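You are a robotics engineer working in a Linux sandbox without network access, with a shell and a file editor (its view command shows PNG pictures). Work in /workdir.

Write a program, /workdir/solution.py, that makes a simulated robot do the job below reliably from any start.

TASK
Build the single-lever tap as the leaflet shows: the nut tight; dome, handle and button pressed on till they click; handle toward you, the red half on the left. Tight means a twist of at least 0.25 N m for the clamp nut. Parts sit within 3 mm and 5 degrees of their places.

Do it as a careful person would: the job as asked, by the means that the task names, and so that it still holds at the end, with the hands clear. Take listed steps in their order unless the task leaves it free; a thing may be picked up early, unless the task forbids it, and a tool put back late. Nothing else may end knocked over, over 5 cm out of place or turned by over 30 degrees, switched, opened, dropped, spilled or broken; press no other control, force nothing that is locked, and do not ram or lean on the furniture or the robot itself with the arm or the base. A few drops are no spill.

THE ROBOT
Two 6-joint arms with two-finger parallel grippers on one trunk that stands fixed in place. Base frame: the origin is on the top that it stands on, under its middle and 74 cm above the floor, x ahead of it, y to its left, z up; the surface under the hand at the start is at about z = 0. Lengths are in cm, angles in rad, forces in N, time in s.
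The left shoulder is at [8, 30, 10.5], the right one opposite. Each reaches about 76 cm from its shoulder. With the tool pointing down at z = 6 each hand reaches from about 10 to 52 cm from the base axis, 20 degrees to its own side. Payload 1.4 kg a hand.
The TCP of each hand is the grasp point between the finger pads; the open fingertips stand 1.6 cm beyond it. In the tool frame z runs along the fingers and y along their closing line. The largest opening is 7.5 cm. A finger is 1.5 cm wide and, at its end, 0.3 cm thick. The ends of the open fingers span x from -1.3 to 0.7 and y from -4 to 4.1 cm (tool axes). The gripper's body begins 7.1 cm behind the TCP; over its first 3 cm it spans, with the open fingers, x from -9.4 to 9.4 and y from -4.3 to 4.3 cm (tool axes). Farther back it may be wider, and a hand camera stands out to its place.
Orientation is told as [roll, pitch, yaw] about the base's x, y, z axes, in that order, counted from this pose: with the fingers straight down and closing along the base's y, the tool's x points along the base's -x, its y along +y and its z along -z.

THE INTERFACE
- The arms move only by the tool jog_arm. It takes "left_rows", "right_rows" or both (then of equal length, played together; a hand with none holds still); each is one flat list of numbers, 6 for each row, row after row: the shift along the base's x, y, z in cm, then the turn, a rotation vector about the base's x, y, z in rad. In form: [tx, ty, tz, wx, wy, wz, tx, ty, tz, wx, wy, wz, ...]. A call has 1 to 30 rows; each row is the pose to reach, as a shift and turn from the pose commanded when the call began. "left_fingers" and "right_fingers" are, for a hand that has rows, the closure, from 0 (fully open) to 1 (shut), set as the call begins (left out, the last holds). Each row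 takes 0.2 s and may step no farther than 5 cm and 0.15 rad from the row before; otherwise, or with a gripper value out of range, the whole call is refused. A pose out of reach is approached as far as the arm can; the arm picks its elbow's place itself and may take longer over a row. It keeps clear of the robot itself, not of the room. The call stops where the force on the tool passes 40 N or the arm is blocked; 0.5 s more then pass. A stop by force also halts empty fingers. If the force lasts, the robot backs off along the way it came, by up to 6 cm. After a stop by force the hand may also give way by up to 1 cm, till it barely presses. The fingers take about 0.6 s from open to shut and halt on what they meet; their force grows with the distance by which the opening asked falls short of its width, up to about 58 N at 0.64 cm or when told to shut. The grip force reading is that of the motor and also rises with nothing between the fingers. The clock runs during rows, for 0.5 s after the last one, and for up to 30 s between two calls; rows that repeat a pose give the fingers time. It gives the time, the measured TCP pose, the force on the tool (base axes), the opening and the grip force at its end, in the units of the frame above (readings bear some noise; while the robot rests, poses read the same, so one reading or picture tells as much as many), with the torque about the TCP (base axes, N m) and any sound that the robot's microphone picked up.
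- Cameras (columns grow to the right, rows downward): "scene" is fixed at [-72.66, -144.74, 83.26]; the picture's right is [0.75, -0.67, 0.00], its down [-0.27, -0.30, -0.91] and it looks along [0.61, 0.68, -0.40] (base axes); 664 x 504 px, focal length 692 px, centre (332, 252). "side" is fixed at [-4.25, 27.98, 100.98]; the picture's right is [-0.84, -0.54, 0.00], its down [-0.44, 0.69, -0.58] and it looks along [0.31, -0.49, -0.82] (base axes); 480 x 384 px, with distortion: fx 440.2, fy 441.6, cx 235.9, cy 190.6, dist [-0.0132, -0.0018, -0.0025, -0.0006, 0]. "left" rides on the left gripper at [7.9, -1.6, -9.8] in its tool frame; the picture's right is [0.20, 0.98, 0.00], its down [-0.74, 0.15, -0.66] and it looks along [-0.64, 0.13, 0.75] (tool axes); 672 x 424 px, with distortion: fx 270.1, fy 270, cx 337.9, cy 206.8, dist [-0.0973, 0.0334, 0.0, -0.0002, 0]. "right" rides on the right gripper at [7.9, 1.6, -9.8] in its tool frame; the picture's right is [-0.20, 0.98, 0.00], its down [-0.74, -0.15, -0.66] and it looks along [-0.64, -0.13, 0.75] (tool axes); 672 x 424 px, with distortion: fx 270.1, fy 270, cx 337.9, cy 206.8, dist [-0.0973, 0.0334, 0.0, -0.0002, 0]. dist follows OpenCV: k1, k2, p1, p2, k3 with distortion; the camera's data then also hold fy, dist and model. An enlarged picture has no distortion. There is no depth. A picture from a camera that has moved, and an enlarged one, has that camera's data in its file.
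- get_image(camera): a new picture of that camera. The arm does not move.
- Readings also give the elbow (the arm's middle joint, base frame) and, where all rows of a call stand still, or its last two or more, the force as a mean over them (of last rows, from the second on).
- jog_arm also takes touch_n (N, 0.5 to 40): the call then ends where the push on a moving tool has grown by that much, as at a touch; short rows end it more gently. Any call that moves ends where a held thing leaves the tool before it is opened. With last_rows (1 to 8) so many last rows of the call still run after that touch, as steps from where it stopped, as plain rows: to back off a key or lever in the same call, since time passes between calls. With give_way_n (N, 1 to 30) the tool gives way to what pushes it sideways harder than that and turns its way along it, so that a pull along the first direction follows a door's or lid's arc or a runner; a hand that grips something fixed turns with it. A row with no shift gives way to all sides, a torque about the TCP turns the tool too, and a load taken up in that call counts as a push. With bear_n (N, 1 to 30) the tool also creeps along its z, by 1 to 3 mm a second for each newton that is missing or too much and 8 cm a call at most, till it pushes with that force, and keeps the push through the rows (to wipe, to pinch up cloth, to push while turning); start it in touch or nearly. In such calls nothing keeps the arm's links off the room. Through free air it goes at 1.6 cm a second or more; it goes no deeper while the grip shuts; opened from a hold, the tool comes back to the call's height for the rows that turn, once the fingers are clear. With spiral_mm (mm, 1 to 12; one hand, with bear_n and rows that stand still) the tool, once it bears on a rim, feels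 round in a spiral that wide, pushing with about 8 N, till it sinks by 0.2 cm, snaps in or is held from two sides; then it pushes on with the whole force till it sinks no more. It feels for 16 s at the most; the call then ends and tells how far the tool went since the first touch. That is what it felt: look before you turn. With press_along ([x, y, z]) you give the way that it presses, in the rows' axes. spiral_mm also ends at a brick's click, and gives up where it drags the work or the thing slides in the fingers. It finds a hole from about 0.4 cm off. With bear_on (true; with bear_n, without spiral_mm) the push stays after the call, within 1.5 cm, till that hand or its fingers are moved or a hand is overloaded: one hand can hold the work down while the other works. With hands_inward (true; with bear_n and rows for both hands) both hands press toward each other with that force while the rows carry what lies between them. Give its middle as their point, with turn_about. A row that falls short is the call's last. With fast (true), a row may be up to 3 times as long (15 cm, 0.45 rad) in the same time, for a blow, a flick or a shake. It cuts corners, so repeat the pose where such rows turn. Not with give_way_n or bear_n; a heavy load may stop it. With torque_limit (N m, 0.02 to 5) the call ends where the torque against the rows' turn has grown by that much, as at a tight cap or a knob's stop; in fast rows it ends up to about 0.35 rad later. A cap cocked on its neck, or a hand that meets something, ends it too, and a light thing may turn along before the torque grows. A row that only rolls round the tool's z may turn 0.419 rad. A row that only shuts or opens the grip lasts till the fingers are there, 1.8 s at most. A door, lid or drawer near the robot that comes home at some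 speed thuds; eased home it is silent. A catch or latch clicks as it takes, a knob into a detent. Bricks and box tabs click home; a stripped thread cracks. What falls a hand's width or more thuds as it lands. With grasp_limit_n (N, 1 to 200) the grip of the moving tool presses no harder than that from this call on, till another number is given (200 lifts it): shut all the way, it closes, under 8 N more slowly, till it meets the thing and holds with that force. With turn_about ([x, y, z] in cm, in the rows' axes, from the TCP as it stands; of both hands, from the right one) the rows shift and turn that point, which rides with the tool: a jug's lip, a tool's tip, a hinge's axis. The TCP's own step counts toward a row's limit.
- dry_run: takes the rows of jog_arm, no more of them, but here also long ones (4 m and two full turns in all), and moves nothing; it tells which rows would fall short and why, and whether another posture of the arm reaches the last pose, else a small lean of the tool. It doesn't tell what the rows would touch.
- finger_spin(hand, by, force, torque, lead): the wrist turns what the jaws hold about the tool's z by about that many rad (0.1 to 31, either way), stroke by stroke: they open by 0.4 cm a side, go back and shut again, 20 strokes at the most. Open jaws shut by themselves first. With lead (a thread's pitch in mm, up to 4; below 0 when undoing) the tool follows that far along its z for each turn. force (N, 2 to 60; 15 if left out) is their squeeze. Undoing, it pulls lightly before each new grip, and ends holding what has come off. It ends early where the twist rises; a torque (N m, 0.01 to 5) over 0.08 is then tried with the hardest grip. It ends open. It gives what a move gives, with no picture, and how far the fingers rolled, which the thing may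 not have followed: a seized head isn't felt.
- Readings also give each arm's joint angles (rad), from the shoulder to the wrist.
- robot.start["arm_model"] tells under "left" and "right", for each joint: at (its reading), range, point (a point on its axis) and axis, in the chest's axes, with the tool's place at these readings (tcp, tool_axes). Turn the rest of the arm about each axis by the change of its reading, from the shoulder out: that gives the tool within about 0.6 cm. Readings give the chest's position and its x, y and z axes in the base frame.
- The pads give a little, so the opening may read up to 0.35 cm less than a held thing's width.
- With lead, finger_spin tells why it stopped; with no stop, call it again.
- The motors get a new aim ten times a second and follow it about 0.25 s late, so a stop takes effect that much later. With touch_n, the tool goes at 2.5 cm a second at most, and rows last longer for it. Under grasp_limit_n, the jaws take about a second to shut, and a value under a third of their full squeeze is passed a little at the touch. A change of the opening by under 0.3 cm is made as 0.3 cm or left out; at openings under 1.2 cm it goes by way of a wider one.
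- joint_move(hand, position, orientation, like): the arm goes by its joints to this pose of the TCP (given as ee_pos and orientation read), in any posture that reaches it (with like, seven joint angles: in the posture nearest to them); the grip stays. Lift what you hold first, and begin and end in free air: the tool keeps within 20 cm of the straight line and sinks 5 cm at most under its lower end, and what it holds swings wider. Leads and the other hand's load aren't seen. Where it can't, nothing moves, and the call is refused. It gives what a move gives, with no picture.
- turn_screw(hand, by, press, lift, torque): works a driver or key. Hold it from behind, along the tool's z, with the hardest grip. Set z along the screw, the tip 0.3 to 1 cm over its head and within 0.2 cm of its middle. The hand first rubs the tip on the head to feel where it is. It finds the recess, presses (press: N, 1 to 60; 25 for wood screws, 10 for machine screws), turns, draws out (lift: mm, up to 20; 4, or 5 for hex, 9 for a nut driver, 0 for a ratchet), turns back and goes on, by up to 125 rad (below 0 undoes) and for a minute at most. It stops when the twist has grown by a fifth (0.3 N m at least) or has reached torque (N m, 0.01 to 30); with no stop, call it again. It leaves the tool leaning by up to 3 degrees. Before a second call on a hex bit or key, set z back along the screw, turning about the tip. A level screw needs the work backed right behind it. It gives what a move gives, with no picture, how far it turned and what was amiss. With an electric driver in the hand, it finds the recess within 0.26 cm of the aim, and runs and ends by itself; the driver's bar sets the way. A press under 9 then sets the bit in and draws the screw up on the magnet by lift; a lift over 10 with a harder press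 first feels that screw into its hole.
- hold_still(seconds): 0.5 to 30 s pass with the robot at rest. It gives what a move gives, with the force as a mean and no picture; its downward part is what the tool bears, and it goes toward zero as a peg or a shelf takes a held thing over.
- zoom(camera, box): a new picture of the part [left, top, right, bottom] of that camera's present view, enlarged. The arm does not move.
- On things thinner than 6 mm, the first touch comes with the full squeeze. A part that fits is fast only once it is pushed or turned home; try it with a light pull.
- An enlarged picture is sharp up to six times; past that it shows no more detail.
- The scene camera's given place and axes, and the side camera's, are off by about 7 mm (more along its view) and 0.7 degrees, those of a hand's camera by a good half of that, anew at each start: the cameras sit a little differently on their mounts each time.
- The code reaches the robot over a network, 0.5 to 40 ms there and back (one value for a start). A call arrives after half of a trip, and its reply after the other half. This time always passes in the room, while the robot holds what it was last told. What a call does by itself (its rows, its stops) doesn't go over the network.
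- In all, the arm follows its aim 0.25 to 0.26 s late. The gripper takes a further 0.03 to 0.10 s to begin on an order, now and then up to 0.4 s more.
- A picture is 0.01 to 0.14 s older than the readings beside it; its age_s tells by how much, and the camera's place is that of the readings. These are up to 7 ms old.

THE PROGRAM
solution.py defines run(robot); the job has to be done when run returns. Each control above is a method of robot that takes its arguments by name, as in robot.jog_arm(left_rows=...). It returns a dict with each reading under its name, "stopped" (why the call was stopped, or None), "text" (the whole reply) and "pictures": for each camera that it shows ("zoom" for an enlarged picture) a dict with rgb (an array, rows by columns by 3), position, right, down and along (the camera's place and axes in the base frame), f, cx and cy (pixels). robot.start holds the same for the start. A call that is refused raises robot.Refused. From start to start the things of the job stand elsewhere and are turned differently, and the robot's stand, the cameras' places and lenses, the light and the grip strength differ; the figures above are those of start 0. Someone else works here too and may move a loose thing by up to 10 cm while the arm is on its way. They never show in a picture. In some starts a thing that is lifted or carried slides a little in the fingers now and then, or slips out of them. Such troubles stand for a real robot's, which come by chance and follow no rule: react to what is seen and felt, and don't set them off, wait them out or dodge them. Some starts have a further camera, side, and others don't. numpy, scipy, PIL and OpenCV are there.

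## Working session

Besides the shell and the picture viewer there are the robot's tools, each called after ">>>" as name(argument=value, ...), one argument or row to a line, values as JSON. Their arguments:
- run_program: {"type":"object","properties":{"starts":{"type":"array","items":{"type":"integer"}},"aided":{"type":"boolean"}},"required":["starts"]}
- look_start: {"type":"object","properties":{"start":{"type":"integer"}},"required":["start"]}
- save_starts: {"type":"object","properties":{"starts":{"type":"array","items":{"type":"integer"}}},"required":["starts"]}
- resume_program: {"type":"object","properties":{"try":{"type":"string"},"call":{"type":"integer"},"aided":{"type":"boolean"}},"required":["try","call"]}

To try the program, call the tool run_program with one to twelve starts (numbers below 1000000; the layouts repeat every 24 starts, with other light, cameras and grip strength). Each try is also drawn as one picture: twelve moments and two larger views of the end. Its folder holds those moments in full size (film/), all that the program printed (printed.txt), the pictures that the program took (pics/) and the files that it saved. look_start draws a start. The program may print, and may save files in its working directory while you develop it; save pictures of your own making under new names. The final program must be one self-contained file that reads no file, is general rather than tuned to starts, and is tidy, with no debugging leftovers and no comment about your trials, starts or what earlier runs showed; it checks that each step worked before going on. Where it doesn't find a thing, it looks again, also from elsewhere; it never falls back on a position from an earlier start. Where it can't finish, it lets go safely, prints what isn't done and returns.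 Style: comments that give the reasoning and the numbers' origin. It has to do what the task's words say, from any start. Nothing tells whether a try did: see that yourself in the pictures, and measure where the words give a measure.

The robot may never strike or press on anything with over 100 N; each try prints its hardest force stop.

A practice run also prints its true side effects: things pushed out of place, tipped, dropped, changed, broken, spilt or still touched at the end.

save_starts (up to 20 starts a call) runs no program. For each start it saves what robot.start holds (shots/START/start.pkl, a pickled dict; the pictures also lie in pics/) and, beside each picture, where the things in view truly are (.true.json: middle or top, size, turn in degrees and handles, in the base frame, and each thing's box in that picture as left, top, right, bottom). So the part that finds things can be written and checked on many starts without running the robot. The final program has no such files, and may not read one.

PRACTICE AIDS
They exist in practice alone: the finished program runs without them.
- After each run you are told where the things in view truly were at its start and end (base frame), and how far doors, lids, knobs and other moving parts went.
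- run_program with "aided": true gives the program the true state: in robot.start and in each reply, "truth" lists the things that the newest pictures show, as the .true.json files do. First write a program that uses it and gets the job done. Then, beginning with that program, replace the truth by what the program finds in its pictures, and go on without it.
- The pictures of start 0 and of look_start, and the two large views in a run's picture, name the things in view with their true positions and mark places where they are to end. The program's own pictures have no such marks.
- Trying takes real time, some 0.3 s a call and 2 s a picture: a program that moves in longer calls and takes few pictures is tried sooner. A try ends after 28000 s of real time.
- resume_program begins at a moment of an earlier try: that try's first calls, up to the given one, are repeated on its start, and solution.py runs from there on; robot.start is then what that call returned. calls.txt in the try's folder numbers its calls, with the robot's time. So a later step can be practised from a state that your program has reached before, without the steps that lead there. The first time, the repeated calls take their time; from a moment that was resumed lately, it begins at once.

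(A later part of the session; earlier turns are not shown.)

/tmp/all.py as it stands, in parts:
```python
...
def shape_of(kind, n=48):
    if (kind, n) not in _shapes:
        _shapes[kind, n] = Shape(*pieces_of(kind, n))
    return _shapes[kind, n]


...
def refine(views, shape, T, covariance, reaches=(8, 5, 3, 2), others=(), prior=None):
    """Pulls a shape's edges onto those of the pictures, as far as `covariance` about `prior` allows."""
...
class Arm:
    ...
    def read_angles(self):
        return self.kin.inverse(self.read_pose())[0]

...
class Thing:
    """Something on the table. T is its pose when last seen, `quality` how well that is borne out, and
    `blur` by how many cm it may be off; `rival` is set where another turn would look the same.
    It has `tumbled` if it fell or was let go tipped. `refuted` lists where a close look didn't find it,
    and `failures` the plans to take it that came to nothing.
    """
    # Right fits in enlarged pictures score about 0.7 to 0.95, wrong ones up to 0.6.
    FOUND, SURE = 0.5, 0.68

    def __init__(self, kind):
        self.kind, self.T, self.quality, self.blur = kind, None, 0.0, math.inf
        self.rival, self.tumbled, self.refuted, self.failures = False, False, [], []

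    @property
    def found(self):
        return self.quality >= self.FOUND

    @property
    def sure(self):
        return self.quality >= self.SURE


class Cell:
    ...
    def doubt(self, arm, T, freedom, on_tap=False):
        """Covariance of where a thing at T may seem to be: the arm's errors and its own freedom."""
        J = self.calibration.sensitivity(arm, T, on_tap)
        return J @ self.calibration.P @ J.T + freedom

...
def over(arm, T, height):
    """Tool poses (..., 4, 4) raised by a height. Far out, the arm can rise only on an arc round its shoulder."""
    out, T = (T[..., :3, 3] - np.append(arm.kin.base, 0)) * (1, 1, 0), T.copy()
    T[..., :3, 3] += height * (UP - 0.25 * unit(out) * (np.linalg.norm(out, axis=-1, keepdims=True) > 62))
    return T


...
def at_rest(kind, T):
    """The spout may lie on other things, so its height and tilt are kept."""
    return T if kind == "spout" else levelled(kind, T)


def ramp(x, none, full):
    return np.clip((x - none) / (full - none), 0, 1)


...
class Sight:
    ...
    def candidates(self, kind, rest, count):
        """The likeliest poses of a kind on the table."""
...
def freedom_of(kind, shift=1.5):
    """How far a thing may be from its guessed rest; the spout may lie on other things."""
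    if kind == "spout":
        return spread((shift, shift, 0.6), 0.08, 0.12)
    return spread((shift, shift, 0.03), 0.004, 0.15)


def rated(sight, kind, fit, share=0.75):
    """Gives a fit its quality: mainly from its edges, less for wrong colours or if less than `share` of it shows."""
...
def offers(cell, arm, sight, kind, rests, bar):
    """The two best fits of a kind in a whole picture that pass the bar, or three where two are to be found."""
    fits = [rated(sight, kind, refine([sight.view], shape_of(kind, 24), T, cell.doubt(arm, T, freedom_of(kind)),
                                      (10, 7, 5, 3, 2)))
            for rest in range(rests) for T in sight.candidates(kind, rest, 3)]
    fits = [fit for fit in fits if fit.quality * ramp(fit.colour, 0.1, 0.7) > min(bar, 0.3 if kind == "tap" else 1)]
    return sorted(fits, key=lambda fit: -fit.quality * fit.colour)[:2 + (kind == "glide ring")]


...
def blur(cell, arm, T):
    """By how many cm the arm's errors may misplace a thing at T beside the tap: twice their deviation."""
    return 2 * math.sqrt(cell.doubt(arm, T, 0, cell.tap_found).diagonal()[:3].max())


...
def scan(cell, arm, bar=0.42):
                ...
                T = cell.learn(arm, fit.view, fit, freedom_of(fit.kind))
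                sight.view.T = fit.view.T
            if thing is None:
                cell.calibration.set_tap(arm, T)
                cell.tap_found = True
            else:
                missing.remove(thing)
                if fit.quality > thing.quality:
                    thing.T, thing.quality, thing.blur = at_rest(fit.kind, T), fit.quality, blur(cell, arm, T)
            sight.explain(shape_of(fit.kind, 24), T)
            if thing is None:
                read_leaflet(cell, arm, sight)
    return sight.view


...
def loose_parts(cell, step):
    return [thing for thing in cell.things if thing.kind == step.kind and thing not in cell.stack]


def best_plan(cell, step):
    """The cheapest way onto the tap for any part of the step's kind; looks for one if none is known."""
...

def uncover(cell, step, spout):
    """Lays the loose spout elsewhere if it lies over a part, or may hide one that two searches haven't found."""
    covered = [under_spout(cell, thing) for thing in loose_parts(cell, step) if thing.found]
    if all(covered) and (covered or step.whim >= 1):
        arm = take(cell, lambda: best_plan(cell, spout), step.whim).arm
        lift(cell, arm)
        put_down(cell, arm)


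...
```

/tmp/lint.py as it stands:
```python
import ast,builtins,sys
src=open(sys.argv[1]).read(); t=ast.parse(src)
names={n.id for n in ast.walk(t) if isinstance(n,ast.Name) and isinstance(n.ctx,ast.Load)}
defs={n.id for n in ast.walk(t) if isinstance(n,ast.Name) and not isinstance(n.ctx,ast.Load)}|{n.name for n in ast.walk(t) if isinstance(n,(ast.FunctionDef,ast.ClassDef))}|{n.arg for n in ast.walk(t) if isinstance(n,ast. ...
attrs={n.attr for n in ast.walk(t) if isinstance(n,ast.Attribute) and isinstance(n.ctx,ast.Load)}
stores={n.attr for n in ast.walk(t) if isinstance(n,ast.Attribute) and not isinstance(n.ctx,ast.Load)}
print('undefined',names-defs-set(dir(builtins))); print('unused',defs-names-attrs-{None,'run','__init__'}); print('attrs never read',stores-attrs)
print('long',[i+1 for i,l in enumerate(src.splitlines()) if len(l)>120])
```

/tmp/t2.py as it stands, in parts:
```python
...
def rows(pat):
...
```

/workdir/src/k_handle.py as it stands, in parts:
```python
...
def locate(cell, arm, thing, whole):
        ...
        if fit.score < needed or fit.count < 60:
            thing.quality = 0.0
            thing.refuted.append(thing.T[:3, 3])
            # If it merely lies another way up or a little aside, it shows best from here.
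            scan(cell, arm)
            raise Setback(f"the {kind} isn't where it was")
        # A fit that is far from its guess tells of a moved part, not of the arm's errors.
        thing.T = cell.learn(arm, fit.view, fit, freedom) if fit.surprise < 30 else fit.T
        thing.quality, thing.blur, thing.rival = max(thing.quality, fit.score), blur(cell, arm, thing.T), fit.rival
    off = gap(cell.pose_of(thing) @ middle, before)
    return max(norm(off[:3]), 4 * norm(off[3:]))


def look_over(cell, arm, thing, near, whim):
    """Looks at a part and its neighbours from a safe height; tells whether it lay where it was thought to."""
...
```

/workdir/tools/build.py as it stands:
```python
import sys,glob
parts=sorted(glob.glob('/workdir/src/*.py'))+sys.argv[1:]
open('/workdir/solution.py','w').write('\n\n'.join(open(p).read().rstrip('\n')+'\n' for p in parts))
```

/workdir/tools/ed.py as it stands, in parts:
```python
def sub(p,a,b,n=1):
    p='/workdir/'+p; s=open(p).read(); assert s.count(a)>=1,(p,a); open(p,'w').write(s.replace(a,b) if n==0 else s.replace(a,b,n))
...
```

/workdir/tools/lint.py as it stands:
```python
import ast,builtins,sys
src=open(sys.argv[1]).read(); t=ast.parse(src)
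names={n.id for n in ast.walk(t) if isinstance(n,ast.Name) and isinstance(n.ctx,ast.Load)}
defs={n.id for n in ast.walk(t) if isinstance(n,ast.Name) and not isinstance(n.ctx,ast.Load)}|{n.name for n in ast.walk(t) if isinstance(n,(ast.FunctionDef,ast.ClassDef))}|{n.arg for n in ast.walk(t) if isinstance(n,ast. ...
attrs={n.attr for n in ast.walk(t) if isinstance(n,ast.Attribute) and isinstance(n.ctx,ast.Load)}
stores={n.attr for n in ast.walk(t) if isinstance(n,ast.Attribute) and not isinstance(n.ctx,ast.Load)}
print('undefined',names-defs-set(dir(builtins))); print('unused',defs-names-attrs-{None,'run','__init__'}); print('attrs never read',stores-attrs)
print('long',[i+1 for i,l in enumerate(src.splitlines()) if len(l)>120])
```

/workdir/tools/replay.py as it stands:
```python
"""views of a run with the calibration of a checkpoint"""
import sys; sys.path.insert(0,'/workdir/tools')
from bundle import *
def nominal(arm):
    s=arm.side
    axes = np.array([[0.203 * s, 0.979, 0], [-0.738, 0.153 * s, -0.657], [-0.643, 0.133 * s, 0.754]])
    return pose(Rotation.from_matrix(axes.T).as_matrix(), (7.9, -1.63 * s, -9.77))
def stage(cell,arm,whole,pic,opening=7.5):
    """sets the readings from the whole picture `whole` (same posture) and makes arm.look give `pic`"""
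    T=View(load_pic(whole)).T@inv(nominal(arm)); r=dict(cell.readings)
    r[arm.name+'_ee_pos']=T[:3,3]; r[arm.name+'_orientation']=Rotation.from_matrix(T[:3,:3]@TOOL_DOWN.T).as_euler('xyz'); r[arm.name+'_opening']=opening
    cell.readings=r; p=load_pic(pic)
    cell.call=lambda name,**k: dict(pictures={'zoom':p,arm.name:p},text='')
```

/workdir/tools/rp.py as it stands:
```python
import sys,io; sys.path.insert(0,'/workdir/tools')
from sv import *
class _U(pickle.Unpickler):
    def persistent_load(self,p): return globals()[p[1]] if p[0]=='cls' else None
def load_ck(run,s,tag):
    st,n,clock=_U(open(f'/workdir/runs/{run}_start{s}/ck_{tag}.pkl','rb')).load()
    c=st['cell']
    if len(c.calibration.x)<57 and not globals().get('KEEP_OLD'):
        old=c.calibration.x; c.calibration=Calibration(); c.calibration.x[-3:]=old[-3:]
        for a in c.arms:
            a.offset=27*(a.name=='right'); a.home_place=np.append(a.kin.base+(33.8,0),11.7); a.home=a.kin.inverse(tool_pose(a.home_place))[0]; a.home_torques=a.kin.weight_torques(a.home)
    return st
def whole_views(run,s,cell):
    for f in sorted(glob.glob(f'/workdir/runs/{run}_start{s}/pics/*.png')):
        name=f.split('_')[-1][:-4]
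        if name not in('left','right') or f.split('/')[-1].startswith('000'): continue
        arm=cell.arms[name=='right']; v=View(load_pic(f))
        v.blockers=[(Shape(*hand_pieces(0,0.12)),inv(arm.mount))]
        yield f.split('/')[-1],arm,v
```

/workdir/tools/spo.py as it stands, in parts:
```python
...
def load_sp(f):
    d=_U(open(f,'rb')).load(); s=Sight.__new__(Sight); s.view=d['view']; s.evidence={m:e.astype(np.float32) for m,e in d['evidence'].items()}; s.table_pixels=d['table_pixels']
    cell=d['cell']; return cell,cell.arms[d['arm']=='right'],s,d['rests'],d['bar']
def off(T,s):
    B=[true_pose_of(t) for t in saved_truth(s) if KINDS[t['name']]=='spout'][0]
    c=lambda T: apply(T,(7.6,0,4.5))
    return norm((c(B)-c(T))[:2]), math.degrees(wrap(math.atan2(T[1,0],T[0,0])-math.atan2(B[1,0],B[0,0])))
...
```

```bash
cd /workdir; cat > /tmp/spo2.py <<'E'
import sys; sys.path.insert(0,'/workdir/tools')
from spo import *
from multiprocessing import Pool
import time
def one(f):
    s=int(f.split('start')[1].split('/')[0]); cell,arm,sight,rests,bar=load_sp(f); rows=[]
    t=time.process_time()
    for rest in range(rests):
        for k,T in enumerate(sight.candidates('spout',rest,10)):
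            fit=rated(sight,'spout',refine([sight.view],shape_of('spout',24),T,cell.doubt(arm,T,freedom_of('spout')),(10,7,5,3,2)))
            o,y=off(fit.T,s); rows.append((rest,k,o<5 and abs(y)<25,fit.quality,fit.colour,fit.count,fit.support))
    out=[]
    for n in (3,6,10):
        R=sorted([r for r in rows if r[1]<n and r[3]*ramp(r[4],.1,.7)>bar],key=lambda r:-r[3]*r[4])[:3]
        out.append(' '.join('%s%.2f'%('*' if r[2] else '',r[3]) for r in R).ljust(20))
    return f.split('start')[1].ljust(15)+' | '.join(out)+' true: '+' '.join('r%d/%d q%.2f'%(r[0],r[1],r[3]) for r in rows if r[2])+'  %.1fs'%(time.process_time()-t)
if __name__=='__main__':
    with Pool(4) as p: print('\n'.join(p.map(one,sorted(glob.glob('/workdir/runs/055_start*/sp*.pkl')))))
E
nproc; OMP_NUM_THREADS=1 python /tmp/spo2.py
```

```text
2
2022/sp01.pkl  *0.55                | *0.55                | *0.55                true: r0/0 q0.55 r1/1 q0.49  1.7s
46/sp01.pkl                         |                      |                      true:   1.5s
46/sp02.pkl                         |                      |                      true:   1.5s
46/sp03.pkl    *0.72 0.54           | *0.72 0.54           | *0.72 0.54 0.46      true: r1/0 q0.72  1.6s
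47/sp01.pkl    0.51 *0.49 0.45      | 0.55 *0.53 0.51      | *0.71 0.66 0.55      true: r0/7 q0.40 r1/4 q0.53 r1/9 q0.71 r2/1 q0.45 r3/0 q0.49 r3/3 q0.49  1.5s
47/sp02.pkl                         |                      |                      true:   1.5s
47/sp03.pkl    *0.59 *0.51 *0.48    | *0.59 *0.51 *0.48    | *0.59 *0.51 *0.48    true: r0/0 q0.48 r1/0 q0.59 r1/4 q0.47 r1/7 q0.48 r2/0 q0.51 r2/2 q0.46 r3/0 q0.51 r3/2 q0.43  1.5s
47/sp04.pkl    *0.59 *0.50 *0.40    | *0.59 *0.50 *0.40    | *0.59 *0.50 0.42     true: r0/5 q0.28 r1/2 q0.59 r1/5 q0.28 r2/0 q0.40 r3/0 q0.50  1.5s
47/sp05.pkl                         |                      |                      true:   1.9s
47/sp06.pkl    *0.50 *0.53 0.42     | *0.50 *0.53 0.42     | *0.50 *0.53 0.42     true: r0/0 q0.38 r0/4 q0.37 r0/6 q0.48 r1/0 q0.53 r1/1 q0.34 r1/4 q0.36 r1/5 q0.37 r1/8 q0.29 r1/9 q0.30 r2/5 q0.35 r3/0 q0.46 r3/1 q0.50 r3/4 q0.36  1.5s
5010/sp01.pkl  *0.58                | *0.58                | *0.58                true: r0/5 q0.21 r1/0 q0.58 r3/8 q0.29  1.4s
5010/sp02.pkl  0.65 0.62 0.61       | 0.66 0.65 0.63       | 0.66 0.65 0.63       true:   1.4s
5010/sp03.pkl  *0.57                | *0.57                | *0.57                true: r1/0 q0.57  1.7s
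54/sp01.pkl                         |                      |                      true: r0/3 q0.40 r1/2 q0.50 r2/2 q0.07  1.5s
54/sp02.pkl    0.66 0.49 0.55       | 0.66 0.49 0.55       | 0.66 0.49 0.55       true:   1.5s
54/sp03.pkl    0.52                 | 0.52 0.65 0.51       | 0.52 0.65 0.51       true:   1.5s
54/sp04.pkl    0.48                 | 0.48                 | 0.48                 true:   1.5s
54/sp05.pkl                         |                      |                      true:   1.6s
54/sp06.pkl    0.50 0.47 0.45       | 0.50 0.48 0.47       | 0.50 0.50 0.48       true:   1.6s
54/sp07.pkl    *0.69 0.41           | *0.69 0.41           | *0.69 0.41           true: r1/0 q0.69 r1/1 q0.23 r1/5 q0.19 r2/0 q0.05  1.6s
56/sp01.pkl    *0.63 0.59 0.60      | *0.63 0.59 0.60      | *0.63 0.59 0.60      true: r0/0 q0.63 r0/3 q0.42 r0/8 q0.26  1.5s
56/sp02.pkl                         | 0.43                 | 0.47 0.43            true:   1.5s
56/sp03.pkl                         |                      |                      true:   1.5s
56/sp04.pkl    0.51                 | 0.51                 | 0.51                 true:   1.6s
56/sp05.pkl    0.72 0.59 0.55       | 0.72 0.59 0.55       | 0.72 0.59 0.55       true:   1.7s
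58/sp01.pkl    0.48 0.43 0.49       | 0.48 0.43 0.49       | 0.48 0.43 0.48       true:   1.4s
58/sp02.pkl                         |                      |                      true:   1.4s
58/sp03.pkl                         |                      |                      true:   1.7s
58/sp04.pkl    *0.65 0.65 0.61      | *0.65 0.65 0.61      | *0.65 0.65 0.61      true: r1/0 q0.65 r1/8 q0.49  1.7s
6010/sp01.pkl  0.68 0.48 0.49       | 0.68 0.48 0.49       | 0.68 0.48 0.49       true:   1.4s
6010/sp02.pkl                       |                      |                      true:   1.4s
6010/sp03.pkl                       |                      |                      true:   1.7s
6010/sp04.pkl  0.58 0.60 0.51       | 0.58 0.60 0.51       | 0.58 0.60 0.51       true: r1/3 q0.10 r2/4 q0.06  1.8s
6010/sp05.pkl  *0.75 *0.59 0.47     | *0.75 *0.59 0.54     | *0.75 *0.59 0.54     true: r0/1 q0.59 r1/2 q0.75  1.5s
6034/sp01.pkl  0.49 0.44 0.48       | 0.49 0.44 0.48       | 0.49 0.44 0.51       true:   1.4s
6034/sp02.pkl                       |                      |                      true:   1.4s
6034/sp03.pkl                       |                      |                      true:   1.7s
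6034/sp04.pkl                       |                      |                      true: r0/0 q0.28 r1/0 q0.43 r1/2 q0.26 r1/3 q0.13 r2/0 q0.32 r2/2 q0.26 r2/3 q0.24 r2/5 q0.31 r3/2 q0.16  1.6s
6034/sp05.pkl                       |                      |                      true:   1.7s
6034/sp06.pkl                       |                      |                      true:   1.7s
6034/sp07.pkl                       |                      | 0.40                 true:   1.7s
6034/sp08.pkl                       |                      |                      true:   1.5s
6034/sp09.pkl  *0.82 0.40 0.32      | *0.82 0.40 0.32      | *0.82 *0.55 0.45     true: r0/4 q0.22 r0/7 q0.55 r1/0 q0.82 r3/4 q0.39  1.7s
61/sp01.pkl    0.53 0.66 0.43       | 0.53 0.66 0.53       | 0.53 0.66 0.53       true:   1.3s
61/sp02.pkl                         |                      |                      true:   1.5s
61/sp03.pkl    0.53 0.45 0.52       | *0.66 0.53 0.45      | *0.66 0.53 0.45      true: r1/4 q0.66  1.5s
61/sp04.pkl                         |                      |                      true:   1.5s
61/sp05.pkl    *0.65 *0.62 0.64     | *0.65 *0.62 0.64     | *0.65 *0.65 *0.62    true: r1/0 q0.65 r1/6 q0.41 r1/7 q0.65 r1/8 q0.24 r2/0 q0.62 r2/1 q0.36 r2/2 q0.48 r3/2 q0.52  1.6s
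62/sp01.pkl    0.67 0.69            | 0.67 0.69            | 0.67 0.69            true:   1.3s
7026/sp01.pkl  0.64 0.55 0.58       | 0.64 0.55 0.58       | 0.64 0.55 0.58       true:   1.2s
7026/sp02.pkl  0.65 0.58            | *0.87 0.65 0.58      | *0.87 0.65 0.58      true: r1/4 q0.87  1.4s
```

```bash
cd /workdir; cp -r src /tmp/src_c19b; python - <<'E'
import sys; sys.path.insert(0,'tools')
from ed import *
sub('src/j_survey.py','''    """The two best fits of a kind in a whole picture that pass the bar, or three where two are to be found."""
''','''    """The two best fits of a kind in a whole picture that pass the bar, or three where two are to be found.

    Anything grey has the spout's colour, so twice as many places are tried for it.
    """
''')
sub('src/j_survey.py','sight.candidates(kind, rest, 3)]','sight.candidates(kind, rest, 6 if kind == "spout" else 3)]')
sub('src/j_survey.py','''                    thing.T, thing.quality, thing.blur = at_rest(fit.kind, T), fit.quality, blur(cell, arm, T)
''','''                    thing.T, thing.quality, thing.blur = at_rest(fit.kind, T), fit.quality, blur(cell, arm, T)
                    thing.confirmed = False
''')
sub('src/g_cell.py','''    It has `tumbled` if it fell or was let go tipped. `refuted` lists where a close look didn't find it,
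    and `failures` the plans to take it that came to nothing.
''','''    It has `tumbled` if it fell or was let go tipped. It is `confirmed` if a close look found it there;
    `refuted` lists where one didn't, and `failures` the plans to take it that came to nothing.
''')
sub('src/g_cell.py','''        self.rival, self.tumbled, self.refuted, self.failures = False, False, [], []
''','''        self.rival, self.tumbled, self.confirmed, self.refuted, self.failures = False, False, False, [], []
''')
sub('src/k_handle.py','''        thing.quality, thing.blur, thing.rival = max(thing.quality, fit.score), blur(cell, arm, thing.T), fit.rival
''','''        thing.quality, thing.blur, thing.rival = max(thing.quality, fit.score), blur(cell, arm, thing.T), fit.rival
        thing.confirmed = True
''')
sub('src/m_steps.py','''def uncover(cell, step, spout):
''','''def confirm_spout(cell, step, spout):
    """Takes a close look at the loose spout before a hand goes down among the parts.

    From afar a white ring can pass for its hub, and a hand that didn't know of its tube would knock it over.
    """
    thing, = loose_parts(cell, spout)
    for _ in range(3):
        if not (thing.found and thing.confirmed):
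            arm = best_plan(cell, spout).arm
            look_over(cell, arm, thing, arm.read_angles(), step.whim)


def uncover(cell, step, spout):
''')
sub('src/m_steps.py','''        uncover(cell, step, spout)
''','''        confirm_spout(cell, step, spout)
        uncover(cell, step, spout)
''')
E
cat src/*.py > /tmp/all.py; python tools/lint.py /tmp/all.py; cat src/l_fit.py
```

```text
undefined set()
unused {'_'}
attrs never read set()
long []
# ------------------------------------------------------------ work on the tap
class Fitting:
    """Leads a held part along the tap's axis. Heights are those of its underside over the table."""

    def __init__(self, cell, step, plan):
        self.cell, self.step, self.arm, self.target = cell, step, plan.arm, plan.target
        self.clicks, self.unseen, self.aside = cell.clicks, 0, np.zeros(3)

    def goal(self, z, turn=0.0):
        return self.cell.tap @ flat_pose(0, 0, z - self.target[2, 3], turn) @ shifted(self.target, self.aside)

    def tool_at(self, z, turn=0.0):
        return self.goal(z, turn) @ inv(self.arm.in_hand)

    @property
    def height(self):
        return self.arm.held_pose[2, 3]

    def cost_at(self, tool, opening):
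        return pose_cost(self.arm, [tool], hand_balls(opening), self.cell.space(self.arm))

    def see(self):
        """One picture shows both the part and the tap, so the arm's errors drop out between them."""
        rise, radius = (0.3, 5.3) if self.step.kind == "spout" else (-0.5, 4.5)
        view = self.arm.look(self.cell.tap[:3, 3] + (self.height + rise) * UP, radius)
        tap = self.cell.tap_shapes()[0], self.cell.tap
        self.unseen = 0 if self.cell.measure_held(self.arm, view, [tap]) else self.unseen + 1
        if self.unseen == 2:
            raise Setback(f"the {self.step.kind} doesn't show between the fingers")
        self.cell.measure_tap(self.arm, view)

    def play(self, heights, forces=0.0, turns=0.0, tremor=0.8):
        """Plays rows of heights, downward forces and turns; gives the height at which the part ends."""
        commands = [self.arm.angles(self.tool_at(z, turn), force)
                    for z, force, turn in np.broadcast(heights, forces, turns)]
        self.arm.tremble(commands + commands[-1:] * 2, tremor, 4)
        return self.height

    def align(self, z, tolerance):
        """Brings the part onto the axis at a height. The fits have 0.8 to 1 mm of play."""
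        for _ in range(5):
            off = gap(self.arm.held_pose, self.goal(z))
            if norm(off[:2]) < tolerance and abs(off[2]) < 0.2 and norm(off[3:5]) < 0.012 and abs(off[5]) < 0.02:
                return
            self.arm.steady(self.tool_at(z))
            self.arm.take_up_load()
            self.see()

    def approach(self):
        """Carries the part over the tap, as high as the arm can, till the camera has shown where it is."""
        top, entry = stack_top(self.cell), self.step.part.entry
        for above in (4, 3, 2.2, 1.5):
            if self.arm.reach(self.tool_at(top + above))[1] > 0.04:
                break
        travel(self.arm, self.tool_at(top + above))
        look_in_hand(self.cell, self.arm)
        # The board's edges in a wider picture tell how the tap is turned.
        self.cell.measure_tap(self.arm, self.arm.look(self.cell.tap[:3, 3] + (self.height - top / 2) * UP, 10))
        self.arm.steady(self.tool_at(top + 1.5))
        self.arm.take_up_load()
        self.see()
        way = np.array([self.tool_at(z) for z in (max(self.step.seat, LOWEST), entry)])
        if not np.isfinite(self.cost_at(way, self.arm.held_width + 0.8)).all():
            raise Setback(f"the {self.step.kind} has slid too far in the fingers")
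        if top > entry + 0.1:
            self.align(top + 0.5, 0.15)

    def slide_on(self, edge):
        """Feels the part over an edge with 4 N and leads it down; where it hangs, it is aligned anew.

        A picture tells least about distance, so later tries are a little nearer to the camera or farther.
        """
        halt = self.step.halt
        to_camera = unit((inv(self.cell.tap) @ self.arm.true_pose() @ self.arm.mount)[:3, 3] * (1, 1, 0))
        for miss in (0, 0, 0.18, -0.18, 0, 0.33, -0.33):
            self.aside = miss * to_camera
            self.align(edge + 0.4, 0.07)
            # From so far off it could be pushed past the tap, which would feel like sliding on.
            if norm(gap(self.arm.held_pose, self.goal(edge))[:2]) > 0.6:
                raise Setback(f"the {self.step.kind} can't be brought onto the tap's axis")
            z = self.play(np.r_[np.linspace(self.height, edge - 0.1, 5), [edge - 0.1] * 6],
                          np.r_[[0] * 5, 1, 2, 3, 4, 4, 4])
            while halt + 0.1 < z < edge - 0.35:
                # A stretch of 1.5 cm can't press harder than about 10 N.
                edge, z = z, self.play(np.linspace(z, max(z - 1.5, halt), 5))
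            # The joints' friction may leave the hand 0.3 cm over its aim.
            if z < halt + 0.35:
                return
            self.see()
            edge = self.height
        raise Setback(f"the {self.step.kind} doesn't slide on")

    def press(self):
        """Pushes harder till the click is heard. Without one, a pull of 5 N tells whether the part holds."""
        step = self.step
        try:
            # The arm stops by itself at 40 N.
            for force in np.linspace(0.6 * step.part.click, min(1.3 * step.part.click + 10, 36), 5):
                self.play([step.halt] * 3, force, tremor=0.5)
                if self.cell.clicks > self.clicks:
                    break
            pressed = self.play(step.seat, np.linspace(force, 0, 4), tremor=0.5)
        finally:
            step.secured = self.cell.clicks > self.clicks
        if not step.secured:
            step.secured = self.play(step.seat, [-2, -5, -5, -5], tremor=0.5) < pressed + 0.45
            self.play(step.seat, [0, 3, 3, 0], tremor=0.5)

    def stroke(self, z, turn, end, twists):
        """Turns the nut clockwise till `end` or till it is tight; gives where it ended, and whether tight.

        The joints' friction shows in the twist, so only what it has beyond its usual value counts.
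        Tight is then 0.45 N m, well over the 0.25 asked for, or a lasting 0.3 where the pads slip.
        """
        beyond = [0.0] * 3
        while turn > end:
            # Near the end the twist grows by 2.3 N m a radian.
            start, turn = turn, max(turn - (0.24 if beyond[-1] < 0.18 else 0.07), end)
            self.play(z, 4.0, [(start + turn) / 2, turn], tremor=0)
            twists.append(self.arm.reading("wrist_torque")[2])
            beyond.append(twists[-1] - np.clip(np.median(twists), 0, 0.3))
            if min(beyond[-2:]) > 0.45 or np.median(beyond[-4:]) > 0.3:
                return turn, True
            if norm(gap(self.arm.held_pose, self.goal(z))[:2]) > 0.6:
                # Slipping pads walk off the nut sideways, so they need a new grip.
                return turn, sorted(beyond[-6:])[-2] > 0.3
        return turn, False

    def tighten(self):
        """Screws the nut down stroke by stroke. It is tight when two grips in a row find it so."""
        step, arm = self.step, self.arm
        z, wide = (step.seat + step.halt) / 2, step.part.width + LETTING_GO
        turns = np.arange(-11, 12) * 0.2
        barred = turns[self.cost_at(np.array([self.tool_at(z, turn) for turn in turns]), wide) > 2]
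        end, start = barred[barred < -0.5].max(initial=-2.2) + 0.2, barred[barred > 0.5].min(initial=2.2) - 0.2
        turn, twists, was_tight, turned = 0.0, [], False, 0.0
        # The thread takes three turns, and its start may be up to one turn away.
        while turned < 6 * 2 * math.pi:
            before = turn
            turn, tight = self.stroke(z, turn, end, twists)
            self.play(z, 0.0, [turn], tremor=0)
            if tight and was_tight:
                step.secured = True
                return
            was_tight, turned = tight, turned + before - turn
            arm.set_opening(wide)
            back = min(start, max(end + 1.2, 0.4)) if tight else start
            self.play(z, 0.0, np.linspace(turn, back, int(abs(back - turn) / 0.12) + 3), tremor=0.6)
            turn = back
            arm.set_opening(0)
            if abs(arm.opening - arm.held_width) > 0.4:
                raise Setback("the fingers didn't shut on the nut")
        raise Setback("the nut doesn't get tight")

    def finish(self):
        """Brings home a part that has slid on, and lets go of it."""
        step = self.step
        if step.kind == "nut":
            self.tighten()
        elif step.part.click:
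            self.press()
        elif step.halt <= step.seat:
            self.play(step.halt, [2, 4, 6, 6, 6, 3, 0])
        let_go(self.cell, self.arm, step.home(yaw_of(self.target)))

    def swivel(self):
        turn = wrap(yaw_of(inv(self.goal(self.height)) @ self.arm.held_pose))
        self.play(self.height, 0.0, np.r_[np.linspace(turn, 0, int(abs(turn) / 0.05) + 2), [0] * 4])
        let_go(self.cell, self.arm, self.target)
```

```bash
cd /workdir; cat /tmp/src_c19b/*.py > /tmp/all0.py; python tools/lint.py /tmp/all0.py; python tools/build.py exp/dev.py exp/full.py
```

```text
undefined set()
unused {'_'}
attrs never read set()
long []
```

>>> run_program(
  starts=[7026,7008,7009,7010,7011,7012,7013,7014,7015,7016,7017,7018],
)

```text
start 7026: the program ran to its end; ended at 1217 s after 631 calls; force stops 1, the hardest at 44 N; side effects: none; picture: runs/056_start7026/film.png
truly, at the start (base frame, cm): base ring middle [43.5, -16.3, 0.6], turned -155.0 degrees; glide ring middle [71.4, 8.9, 1.8], turned -81.0 degrees; tap spout middle [42.8, 5.3, 2.6], turned -66.0 degrees; glide ring middle [62.6, 7.5, 1.8], turned -81.0 degrees; tap cartridge middle [29.5, -5.0, 3.0], turned -20.0 degrees; clamp nut middle [33.9, -17.8, 1.3], turned 102.0 degrees; dome cover middle [23.7, 5.5, 1.8], turned -140.0 degrees; tap handle middle [22.9, -18.3, 1.7], turned 158.0 degrees; red and blue button middle [18.2, 16.0, 0.5], turned -83.0 degrees; single-lever tap leaflet middle [46.1, -36.1, 13.3], turned 180.0 degrees; ribbed board middle [67.0, 8.2, 0.8], turned -171.0 degrees; peg board middle [74.5, -14.0, 2.9], turned -180.0 degrees
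truly, at the end (base frame, cm): base ring middle [44.5, -7.0, 2.3], turned -60.0 degrees; glide ring middle [44.5, -7.0, 8.3], turned -46.0 degrees; tap spout middle [44.4, 0.6, 7.7], turned -179.0 degrees; glide ring middle [44.5, -7.0, 3.1], turned -94.0 degrees; tap cartridge middle [44.5, -6.9, 11.0], turned 180.0 degrees; clamp nut middle [44.5, -7.0, 10.5], turned 81.0 degrees; dome cover middle [44.5, -7.0, 10.4], turned 180.0 degrees; tap handle middle [44.5, -3.9, 14.4], turned 180.0 degrees; red and blue button middle [44.5, -7.0, 15.2], turned -177.0 degrees; single-lever tap leaflet middle [46.1, -36.1, 13.3], turned 180.0 degrees
base ring: the spout isn't where it was
base ring: stopped in row 7 (right hand): the held thing left the tool; the commanded pose is now the measured one
base ring: stopped in row 30 (left hand): the force on the tool passed its limit at 44 N (the readings are from after the stop); the commanded pose is now the measured one
base ring: stopped in row 8 (right hand): the held thing left the tool; the commanded pose is now the measured one
The tap is built.

start 7008: the program ran to its end; ended at 1018 s after 526 calls; force stops 0; side effects: none; picture: runs/056_start7008/film.png
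truly, at the start (base frame, cm): base ring middle [28.4, -24.1, 0.6], turned -95.0 degrees; glide ring middle [18.0, 5.1, 1.8], turned -12.0 degrees; tap spout middle [48.3, 15.0, 2.0], turned 94.0 degrees; glide ring middle [16.1, -3.7, 1.8], turned -12.0 degrees; tap cartridge middle [57.5, -49.3, 3.0], turned 61.0 degrees; clamp nut middle [22.6, -35.9, 1.3], turned -31.0 degrees; dome cover middle [25.8, -64.2, 1.8], turned 6.0 degrees; tap handle middle [27.0, -46.1, 1.7], turned 131.0 degrees; red and blue button middle [41.3, -34.2, 0.5], turned -99.0 degrees; single-lever tap leaflet middle [60.0, -20.2, 13.3], turned -88.0 degrees; peg board middle [41.2, 4.9, 2.9], turned -96.0 degrees; ribbed board middle [17.0, 0.7, 0.8], turned -102.0 degrees
truly, at the end (base frame, cm): base ring middle [37.0, -25.5, 2.3], turned -82.0 degrees; glide ring middle [37.0, -25.5, 8.3], turned -158.0 degrees; tap spout middle [29.4, -25.5, 7.7], turned -90.0 degrees; glide ring middle [37.0, -25.5, 3.1], turned -45.0 degrees; tap cartridge middle [36.8, -25.5, 11.0], turned -91.0 degrees; clamp nut middle [37.0, -25.5, 10.5], turned -59.0 degrees; dome cover middle [37.0, -25.5, 10.4], turned 79.0 degrees; tap handle middle [33.8, -25.5, 14.4], turned -90.0 degrees; red and blue button middle [36.9, -25.5, 15.2], turned -91.0 degrees
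The tap is built.

start 7009: the program ran to its end; ended at 916 s after 490 calls; force stops 0; side effects: none; picture: runs/056_start7009/film.png
truly, at the start (base frame, cm): base ring middle [22.2, 22.4, 0.6], turned -46.0 degrees; glide ring middle [24.4, 47.5, 1.8], turned -25.0 degrees; tap spout middle [48.9, 24.3, 2.6], turned 6.0 degrees; glide ring middle [20.6, 39.4, 1.8], turned -25.0 degrees; tap cartridge middle [47.5, -21.3, 3.0], turned 175.0 degrees; clamp nut middle [49.7, -0.3, 1.3], turned 81.0 degrees; dome cover middle [16.2, -2.0, 1.8], turned 102.0 degrees; tap handle middle [39.4, -5.4, 1.7], turned -14.0 degrees; red and blue button middle [44.6, 16.9, 0.5], turned 9.0 degrees; peg board middle [47.7, 47.8, 2.9], turned -102.0 degrees; ribbed board middle [22.5, 43.5, 0.8], turned -115.0 degrees; single-lever tap leaflet middle [65.8, 13.1, 13.3], turned -90.0 degrees
truly, at the end (base frame, cm): base ring middle [37.0, 14.5, 2.3], turned -3.0 degrees; glide ring middle [37.1, 14.5, 3.1], turned -53.0 degrees; tap spout middle [29.4, 14.6, 7.7], turned -91.0 degrees; glide ring middle [37.0, 14.5, 8.4], turned -22.0 degrees; tap cartridge middle [36.8, 14.5, 11.0], turned -90.0 degrees; clamp nut middle [37.0, 14.5, 10.5], turned 72.0 degrees; dome cover middle [37.0, 14.5, 10.4], turned 150.0 degrees; tap handle middle [33.8, 14.5, 14.4], turned -90.0 degrees; red and blue button middle [36.9, 14.5, 15.2], turned -90.0 degrees; ribbed board middle [22.5, 43.5, 0.8], turned -115.0 degrees; peg board middle [47.7, 47.8, 2.9], turned -102.0 degrees
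cartridge: the cartridge isn't where it was
The tap is built.

start 7010: the program ran to its end; ended at 972 s after 524 calls; force stops 0; side effects: none; picture: runs/056_start7010/film.png
truly, at the start (base frame, cm): base ring middle [25.0, 32.8, 0.6], turned -165.0 degrees; glide ring middle [50.7, 51.9, 1.8], turned -25.0 degrees; tap spout middle [64.7, 36.3, 5.8], turned 145.0 degrees; glide ring middle [46.8, 43.8, 1.8], turned -25.0 degrees; tap cartridge middle [30.0, -9.3, 3.0], turned 42.0 degrees; clamp nut middle [38.3, 8.0, 1.3], turned -78.0 degrees; dome cover middle [21.2, 16.6, 1.8], turned 29.0 degrees; tap handle middle [50.3, 21.9, 1.7], turned -174.0 degrees; red and blue button middle [24.0, -0.9, 0.5], turned -22.0 degrees; ribbed board middle [48.7, 47.8, 0.8], turned -115.0 degrees; peg board middle [64.1, 35.4, 2.9], turned -125.0 degrees; single-lever tap leaflet middle [56.2, 0.8, 13.3], turned -137.0 degrees
truly, at the end (base frame, cm): base ring middle [36.4, 19.5, 2.3], turned 135.0 degrees; glide ring middle [36.4, 19.4, 8.4], turned -54.0 degrees; tap spout middle [31.0, 24.8, 7.7], turned -135.0 degrees; glide ring middle [36.5, 19.4, 3.1], turned -45.0 degrees; tap cartridge middle [36.2, 19.6, 11.0], turned -136.0 degrees; clamp nut middle [36.4, 19.4, 10.5], turned -84.0 degrees; dome cover middle [36.4, 19.4, 10.4], turned 74.0 degrees; tap handle middle [34.1, 21.7, 14.4], turned -135.0 degrees; red and blue button middle [36.3, 19.5, 15.2], turned -135.0 degrees; ribbed board middle [48.7, 47.8, 0.8], turned -115.0 degrees; single-lever tap leaflet middle [56.2, 0.8, 13.3], turned -137.0 degrees
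The tap is built.

start 7011: the program ran to its end; ended at 993 s after 536 calls; force stops 0; side effects: none; picture: runs/056_start7011/film.png
truly, at the start (base frame, cm): base ring middle [34.1, 34.5, 0.6], turned 62.0 degrees; glide ring middle [57.6, 48.4, 1.8], turned -39.0 degrees; tap spout middle [64.4, 37.4, 5.8], turned 142.0 degrees; glide ring middle [52.0, 41.4, 1.8], turned -39.0 degrees; tap cartridge middle [43.8, 15.3, 3.0], turned 77.0 degrees; clamp nut middle [16.3, -5.4, 1.3], turned 47.0 degrees; dome cover middle [26.8, 27.0, 1.8], turned 170.0 degrees; tap handle middle [24.8, 6.1, 1.7], turned -155.0 degrees; red and blue button middle [16.7, 11.0, 0.5], turned -135.0 degrees; ribbed board middle [54.8, 44.9, 0.8], turned -129.0 degrees; peg board middle [63.7, 36.5, 2.9], turned -128.0 degrees; single-lever tap leaflet middle [52.3, -1.5, 13.3], turned -132.0 degrees
truly, at the end (base frame, cm): base ring middle [36.4, 19.4, 2.3], turned 31.0 degrees; glide ring middle [36.4, 19.5, 8.3], turned -61.0 degrees; tap spout middle [31.2, 25.0, 7.7], turned -137.0 degrees; glide ring middle [36.4, 19.4, 3.1], turned -59.0 degrees; tap cartridge middle [36.2, 19.6, 11.0], turned -136.0 degrees; clamp nut middle [36.4, 19.4, 10.5], turned 81.0 degrees; dome cover middle [36.4, 19.4, 10.4], turned -172.0 degrees; tap handle middle [34.2, 21.7, 14.4], turned -136.0 degrees; red and blue button middle [36.4, 19.5, 15.2], turned -136.0 degrees; single-lever tap leaflet middle [52.3, -1.5, 13.3], turned -132.0 degrees
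handle: stopped in row 5 (left hand): the held thing left the tool; the commanded pose is now the measured one
The tap is built.

start 7012: the program ran to its end; ended at 897 s after 487 calls; force stops 0; side effects: none; picture: runs/056_start7012/film.png
truly, at the start (base frame, cm): base ring middle [41.0, 35.4, 0.6], turned -45.0 degrees; glide ring middle [46.5, 56.2, 1.8], turned -31.0 degrees; tap spout middle [40.4, 33.7, 2.3], turned 143.0 degrees; glide ring middle [41.8, 48.4, 1.8], turned -31.0 degrees; tap cartridge middle [49.2, 19.5, 3.0], turned 69.0 degrees; clamp nut middle [19.5, 12.8, 1.3], turned -163.0 degrees; dome cover middle [26.1, -1.1, 1.8], turned 112.0 degrees; tap handle middle [42.1, 10.0, 1.7], turned -43.0 degrees; red and blue button middle [32.2, 10.1, 0.5], turned -65.0 degrees; peg board middle [62.6, 35.7, 2.9], turned -135.0 degrees; ribbed board middle [44.1, 52.3, 0.8], turned -121.0 degrees; single-lever tap leaflet middle [50.9, -5.2, 13.3], turned -136.0 degrees
truly, at the end (base frame, cm): base ring middle [36.4, 19.4, 2.3], turned -75.0 degrees; glide ring middle [36.5, 19.4, 8.4], turned -60.0 degrees; tap spout middle [31.1, 24.9, 7.7], turned -136.0 degrees; glide ring middle [36.4, 19.5, 3.1], turned -45.0 degrees; tap cartridge middle [36.2, 19.6, 11.0], turned -135.0 degrees; clamp nut middle [36.4, 19.4, 10.5], turned -119.0 degrees; dome cover middle [36.4, 19.4, 10.4], turned 160.0 degrees; tap handle middle [34.1, 21.7, 14.4], turned -135.0 degrees; red and blue button middle [36.3, 19.5, 15.2], turned -135.0 degrees; single-lever tap leaflet middle [50.9, -5.2, 13.3], turned -136.0 degrees; ribbed board middle [44.1, 52.3, 0.8], turned -121.0 degrees
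The tap is built.

start 7013: the program ran to its end; ended at 991 s after 529 calls; force stops 0; side effects: none; picture: runs/056_start7013/film.png
truly, at the start (base frame, cm): base ring middle [25.4, -7.8, 0.6], turned -132.0 degrees; glide ring middle [18.1, 22.8, 1.8], turned -8.0 degrees; tap spout middle [55.9, 37.5, 2.0], turned 167.0 degrees; glide ring middle [16.8, 13.9, 1.8], turned -8.0 degrees; tap cartridge middle [37.3, -36.0, 3.0], turned 142.0 degrees; clamp nut middle [32.6, -22.1, 1.3], turned -57.0 degrees; dome cover middle [44.7, -20.9, 1.8], turned -33.0 degrees; tap handle middle [48.5, 5.2, 1.7], turned -58.0 degrees; red and blue button middle [31.3, -15.9, 0.5], turned -98.0 degrees; peg board middle [50.2, 25.4, 2.9], turned -90.0 degrees; ribbed board middle [17.5, 18.4, 0.8], turned -98.0 degrees; single-lever tap leaflet middle [66.4, -7.6, 13.3], turned -91.0 degrees
truly, at the end (base frame, cm): base ring middle [37.0, -5.5, 2.3], turned -135.0 degrees; glide ring middle [37.0, -5.5, 8.3], turned -112.0 degrees; tap spout middle [29.4, -5.5, 7.7], turned -90.0 degrees; glide ring middle [37.0, -5.4, 3.1], turned -37.0 degrees; tap cartridge middle [36.8, -5.5, 11.0], turned -91.0 degrees; clamp nut middle [37.0, -5.5, 10.5], turned -54.0 degrees; dome cover middle [37.0, -5.5, 10.4], turned -7.0 degrees; tap handle middle [33.8, -5.5, 14.4], turned -90.0 degrees; red and blue button middle [37.0, -5.5, 15.2], turned -90.0 degrees; ribbed board middle [17.4, 18.3, 0.8], turned -98.0 degrees
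The tap is built.

start 7014: the program ran to its end; ended at 794 s after 434 calls; force stops 0; side effects: none; picture: runs/056_start7014/film.png
truly, at the start (base frame, cm): base ring middle [26.6, 37.3, 0.6], turned 148.0 degrees; glide ring middle [33.1, 58.0, 1.8], turned -6.0 degrees; tap spout middle [21.1, 57.1, 2.6], turned -178.0 degrees; glide ring middle [32.1, 49.0, 1.8], turned -6.0 degrees; tap cartridge middle [14.4, 1.3, 3.0], turned 159.0 degrees; clamp nut middle [25.7, 19.0, 1.3], turned -61.0 degrees; dome cover middle [30.1, -10.7, 1.8], turned -155.0 degrees; tap handle middle [47.5, 21.8, 1.7], turned -73.0 degrees; red and blue button middle [41.6, -7.2, 0.5], turned 12.0 degrees; peg board middle [44.0, 54.5, 2.9], turned -90.0 degrees; ribbed board middle [32.6, 53.5, 0.8], turned -96.0 degrees; single-lever tap leaflet middle [66.2, 12.8, 13.3], turned -91.0 degrees
truly, at the end (base frame, cm): base ring middle [37.1, 24.5, 2.3], turned 120.0 degrees; glide ring middle [37.0, 24.4, 8.4], turned -23.0 degrees; tap spout middle [29.4, 24.5, 7.7], turned -90.0 degrees; glide ring middle [37.0, 24.5, 3.1], turned -30.0 degrees; tap cartridge middle [36.8, 24.5, 11.0], turned -89.0 degrees; clamp nut middle [37.0, 24.5, 10.5], turned -9.0 degrees; dome cover middle [37.0, 24.5, 10.4], turned -104.0 degrees; tap handle middle [33.8, 24.5, 14.4], turned -91.0 degrees; red and blue button middle [36.9, 24.5, 15.2], turned -89.0 degrees; ribbed board middle [32.6, 53.5, 0.8], turned -96.0 degrees; peg board middle [44.0, 54.5, 2.9], turned -90.0 degrees
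The tap is built.

start 7015: the program ran to its end; ended at 1227 s after 625 calls; force stops 0; side effects: none; picture: runs/056_start7015/film.png
truly, at the start (base frame, cm): base ring middle [2.3, -15.7, 0.6], turned -159.0 degrees; glide ring middle [11.8, -3.2, 1.8], turned 53.0 degrees; tap spout middle [23.8, -27.0, 2.6], turned -112.0 degrees; glide ring middle [19.1, -8.6, 1.8], turned 53.0 degrees; tap cartridge middle [50.5, -28.1, 3.0], turned -65.0 degrees; clamp nut middle [39.9, -43.7, 1.3], turned -60.0 degrees; dome cover middle [66.8, -51.8, 1.8], turned -165.0 degrees; tap handle middle [46.2, -58.3, 1.7], turned -59.0 degrees; red and blue button middle [42.0, -32.4, 0.5], turned 75.0 degrees; single-lever tap leaflet middle [55.9, -10.9, 13.3], turned -39.0 degrees; peg board middle [20.8, 6.0, 2.9], turned -45.0 degrees; ribbed board middle [15.5, -5.9, 0.8], turned -37.0 degrees
truly, at the end (base frame, cm): base ring middle [37.1, -20.1, 2.3], turned -158.0 degrees; glide ring middle [37.1, -20.2, 8.3], turned 123.0 degrees; tap spout middle [31.8, -25.6, 7.7], turned -44.0 degrees; glide ring middle [37.2, -20.1, 3.1], turned 14.0 degrees; tap cartridge middle [37.0, -20.3, 11.0], turned -45.0 degrees; clamp nut middle [37.1, -20.2, 10.5], turned -50.0 degrees; dome cover middle [37.1, -20.2, 10.4], turned -134.0 degrees; tap handle middle [34.9, -22.4, 14.4], turned -45.0 degrees; red and blue button middle [37.1, -20.2, 15.2], turned -45.0 degrees; peg board middle [20.8, 6.0, 2.9], turned -45.0 degrees; ribbed board middle [15.5, -5.9, 0.8], turned -37.0 degrees
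dome: stopped in row 5 (right hand): the arm was blocked; the commanded pose is now the measured one
handle: stopped in row 6 (right hand): the held thing left the tool; the commanded pose is now the measured one
handle: the fingers didn't shut on the handle
The tap is built.

start 7016: the program ran to its end; ended at 904 s after 501 calls; force stops 0; side effects: none; picture: runs/056_start7016/film.png
truly, at the start (base frame, cm): base ring middle [52.1, 20.3, 0.6], turned 135.0 degrees; glide ring middle [38.5, 51.0, 1.8], turned -16.0 degrees; tap spout middle [65.6, 30.3, 2.6], turned -61.0 degrees; glide ring middle [36.0, 42.4, 1.8], turned -16.0 degrees; tap cartridge middle [25.8, 5.4, 3.0], turned 69.0 degrees; clamp nut middle [43.3, 14.4, 1.3], turned 148.0 degrees; dome cover middle [15.8, 13.6, 1.8], turned 6.0 degrees; tap handle middle [38.5, 30.3, 1.7], turned -41.0 degrees; red and blue button middle [18.1, -7.2, 0.5], turned -168.0 degrees; ribbed board middle [37.3, 46.7, 0.8], turned -106.0 degrees; peg board middle [65.7, 34.7, 2.9], turned -128.0 degrees; single-lever tap leaflet middle [54.0, -1.5, 13.3], turned -136.0 degrees
truly, at the end (base frame, cm): base ring middle [36.4, 19.4, 2.3], turned 143.0 degrees; glide ring middle [36.4, 19.5, 8.4], turned -60.0 degrees; tap spout middle [31.0, 24.8, 7.7], turned -135.0 degrees; glide ring middle [36.4, 19.4, 3.1], turned -46.0 degrees; tap cartridge middle [36.2, 19.6, 11.0], turned -136.0 degrees; dome cover middle [36.4, 19.4, 10.4], turned 60.0 degrees; tap handle middle [34.2, 21.7, 14.4], turned -135.0 degrees; red and blue button middle [36.3, 19.5, 15.2], turned -135.0 degrees; ribbed board middle [37.3, 46.7, 0.8], turned -106.0 degrees; single-lever tap leaflet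 middle [54.0, -1.5, 13.3], turned -136.0 degrees
dome: the dome isn't where it was
The tap is built.

start 7017: the program ran to its end; ended at 881 s after 492 calls; force stops 0; side effects: none; picture: runs/056_start7017/film.png
truly, at the start (base frame, cm): base ring middle [46.7, 13.2, 0.6], turned -161.0 degrees; glide ring middle [41.0, 53.4, 1.8], turned -12.0 degrees; tap spout middle [55.7, 31.9, 5.8], turned 152.0 degrees; glide ring middle [39.0, 44.6, 1.8], turned -12.0 degrees; tap cartridge middle [22.3, 28.7, 3.0], turned 20.0 degrees; clamp nut middle [22.6, -4.4, 1.3], turned -67.0 degrees; dome cover middle [35.4, -0.6, 1.8], turned 173.0 degrees; tap handle middle [27.7, 8.6, 1.7], turned 68.0 degrees; red and blue button middle [41.0, 7.1, 0.5], turned -89.0 degrees; ribbed board middle [40.0, 49.0, 0.8], turned -102.0 degrees; single-lever tap leaflet middle [60.5, 1.7, 13.3], turned -135.0 degrees; peg board middle [55.2, 30.9, 2.9], turned -118.0 degrees
truly, at the end (base frame, cm): base ring middle [36.4, 19.5, 2.3], turned 179.0 degrees; glide ring middle [36.4, 19.5, 8.4], turned -69.0 degrees; tap spout middle [31.1, 24.9, 7.7], turned -136.0 degrees; glide ring middle [36.5, 19.4, 3.1], turned -31.0 degrees; tap cartridge middle [36.3, 19.6, 11.0], turned -137.0 degrees; clamp nut middle [36.4, 19.4, 10.5], turned -33.0 degrees; dome cover middle [36.4, 19.4, 10.4], turned -150.0 degrees; tap handle middle [34.2, 21.7, 14.4], turned -135.0 degrees; red and blue button middle [36.4, 19.4, 15.2], turned -136.0 degrees; ribbed board middle [40.0, 49.0, 0.8], turned -102.0 degrees
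The tap is built.

start 7018: the program ran to its end; ended at 904 s after 500 calls; force stops 0; side effects: none; picture: runs/056_start7018/film.png
truly, at the start (base frame, cm): base ring middle [18.5, 9.9, 0.6], turned 125.0 degrees; glide ring middle [28.7, 19.2, 1.8], turned 1.0 degrees; tap spout middle [48.9, 29.4, 3.2], turned -121.0 degrees; glide ring middle [28.8, 10.2, 1.8], turned 1.0 degrees; tap cartridge middle [23.2, -31.2, 3.0], turned 135.0 degrees; clamp nut middle [53.5, -35.9, 1.3], turned -8.0 degrees; dome cover middle [34.7, -31.1, 1.8], turned 92.0 degrees; tap handle middle [45.1, -14.5, 1.7], turned -17.0 degrees; red and blue button middle [28.2, -14.8, 0.5], turned -109.0 degrees; peg board middle [42.3, 31.6, 2.9], turned -105.0 degrees; ribbed board middle [28.7, 14.7, 0.8], turned -89.0 degrees; single-lever tap leaflet middle [63.3, -4.2, 13.3], turned -85.0 degrees
truly, at the end (base frame, cm): base ring middle [37.0, -5.5, 2.3], turned 158.0 degrees; glide ring middle [37.1, -5.5, 8.3], turned -14.0 degrees; tap spout middle [29.4, -5.6, 7.7], turned -89.0 degrees; glide ring middle [37.0, -5.5, 3.1], turned 15.0 degrees; tap cartridge middle [36.9, -5.5, 11.0], turned -91.0 degrees; clamp nut middle [37.0, -5.5, 10.5], turned 26.0 degrees; dome cover middle [37.0, -5.5, 10.4], turned 134.0 degrees; tap handle middle [33.9, -5.6, 14.4], turned -89.0 degrees; red and blue button middle [37.0, -5.6, 15.2], turned -90.0 degrees; peg board middle [42.3, 31.6, 2.9], turned -105.0 degrees; ribbed board middle [28.7, 14.7, 0.8], turned -89.0 degrees
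base ring: the base ring isn't where it was
The tap is built.
```

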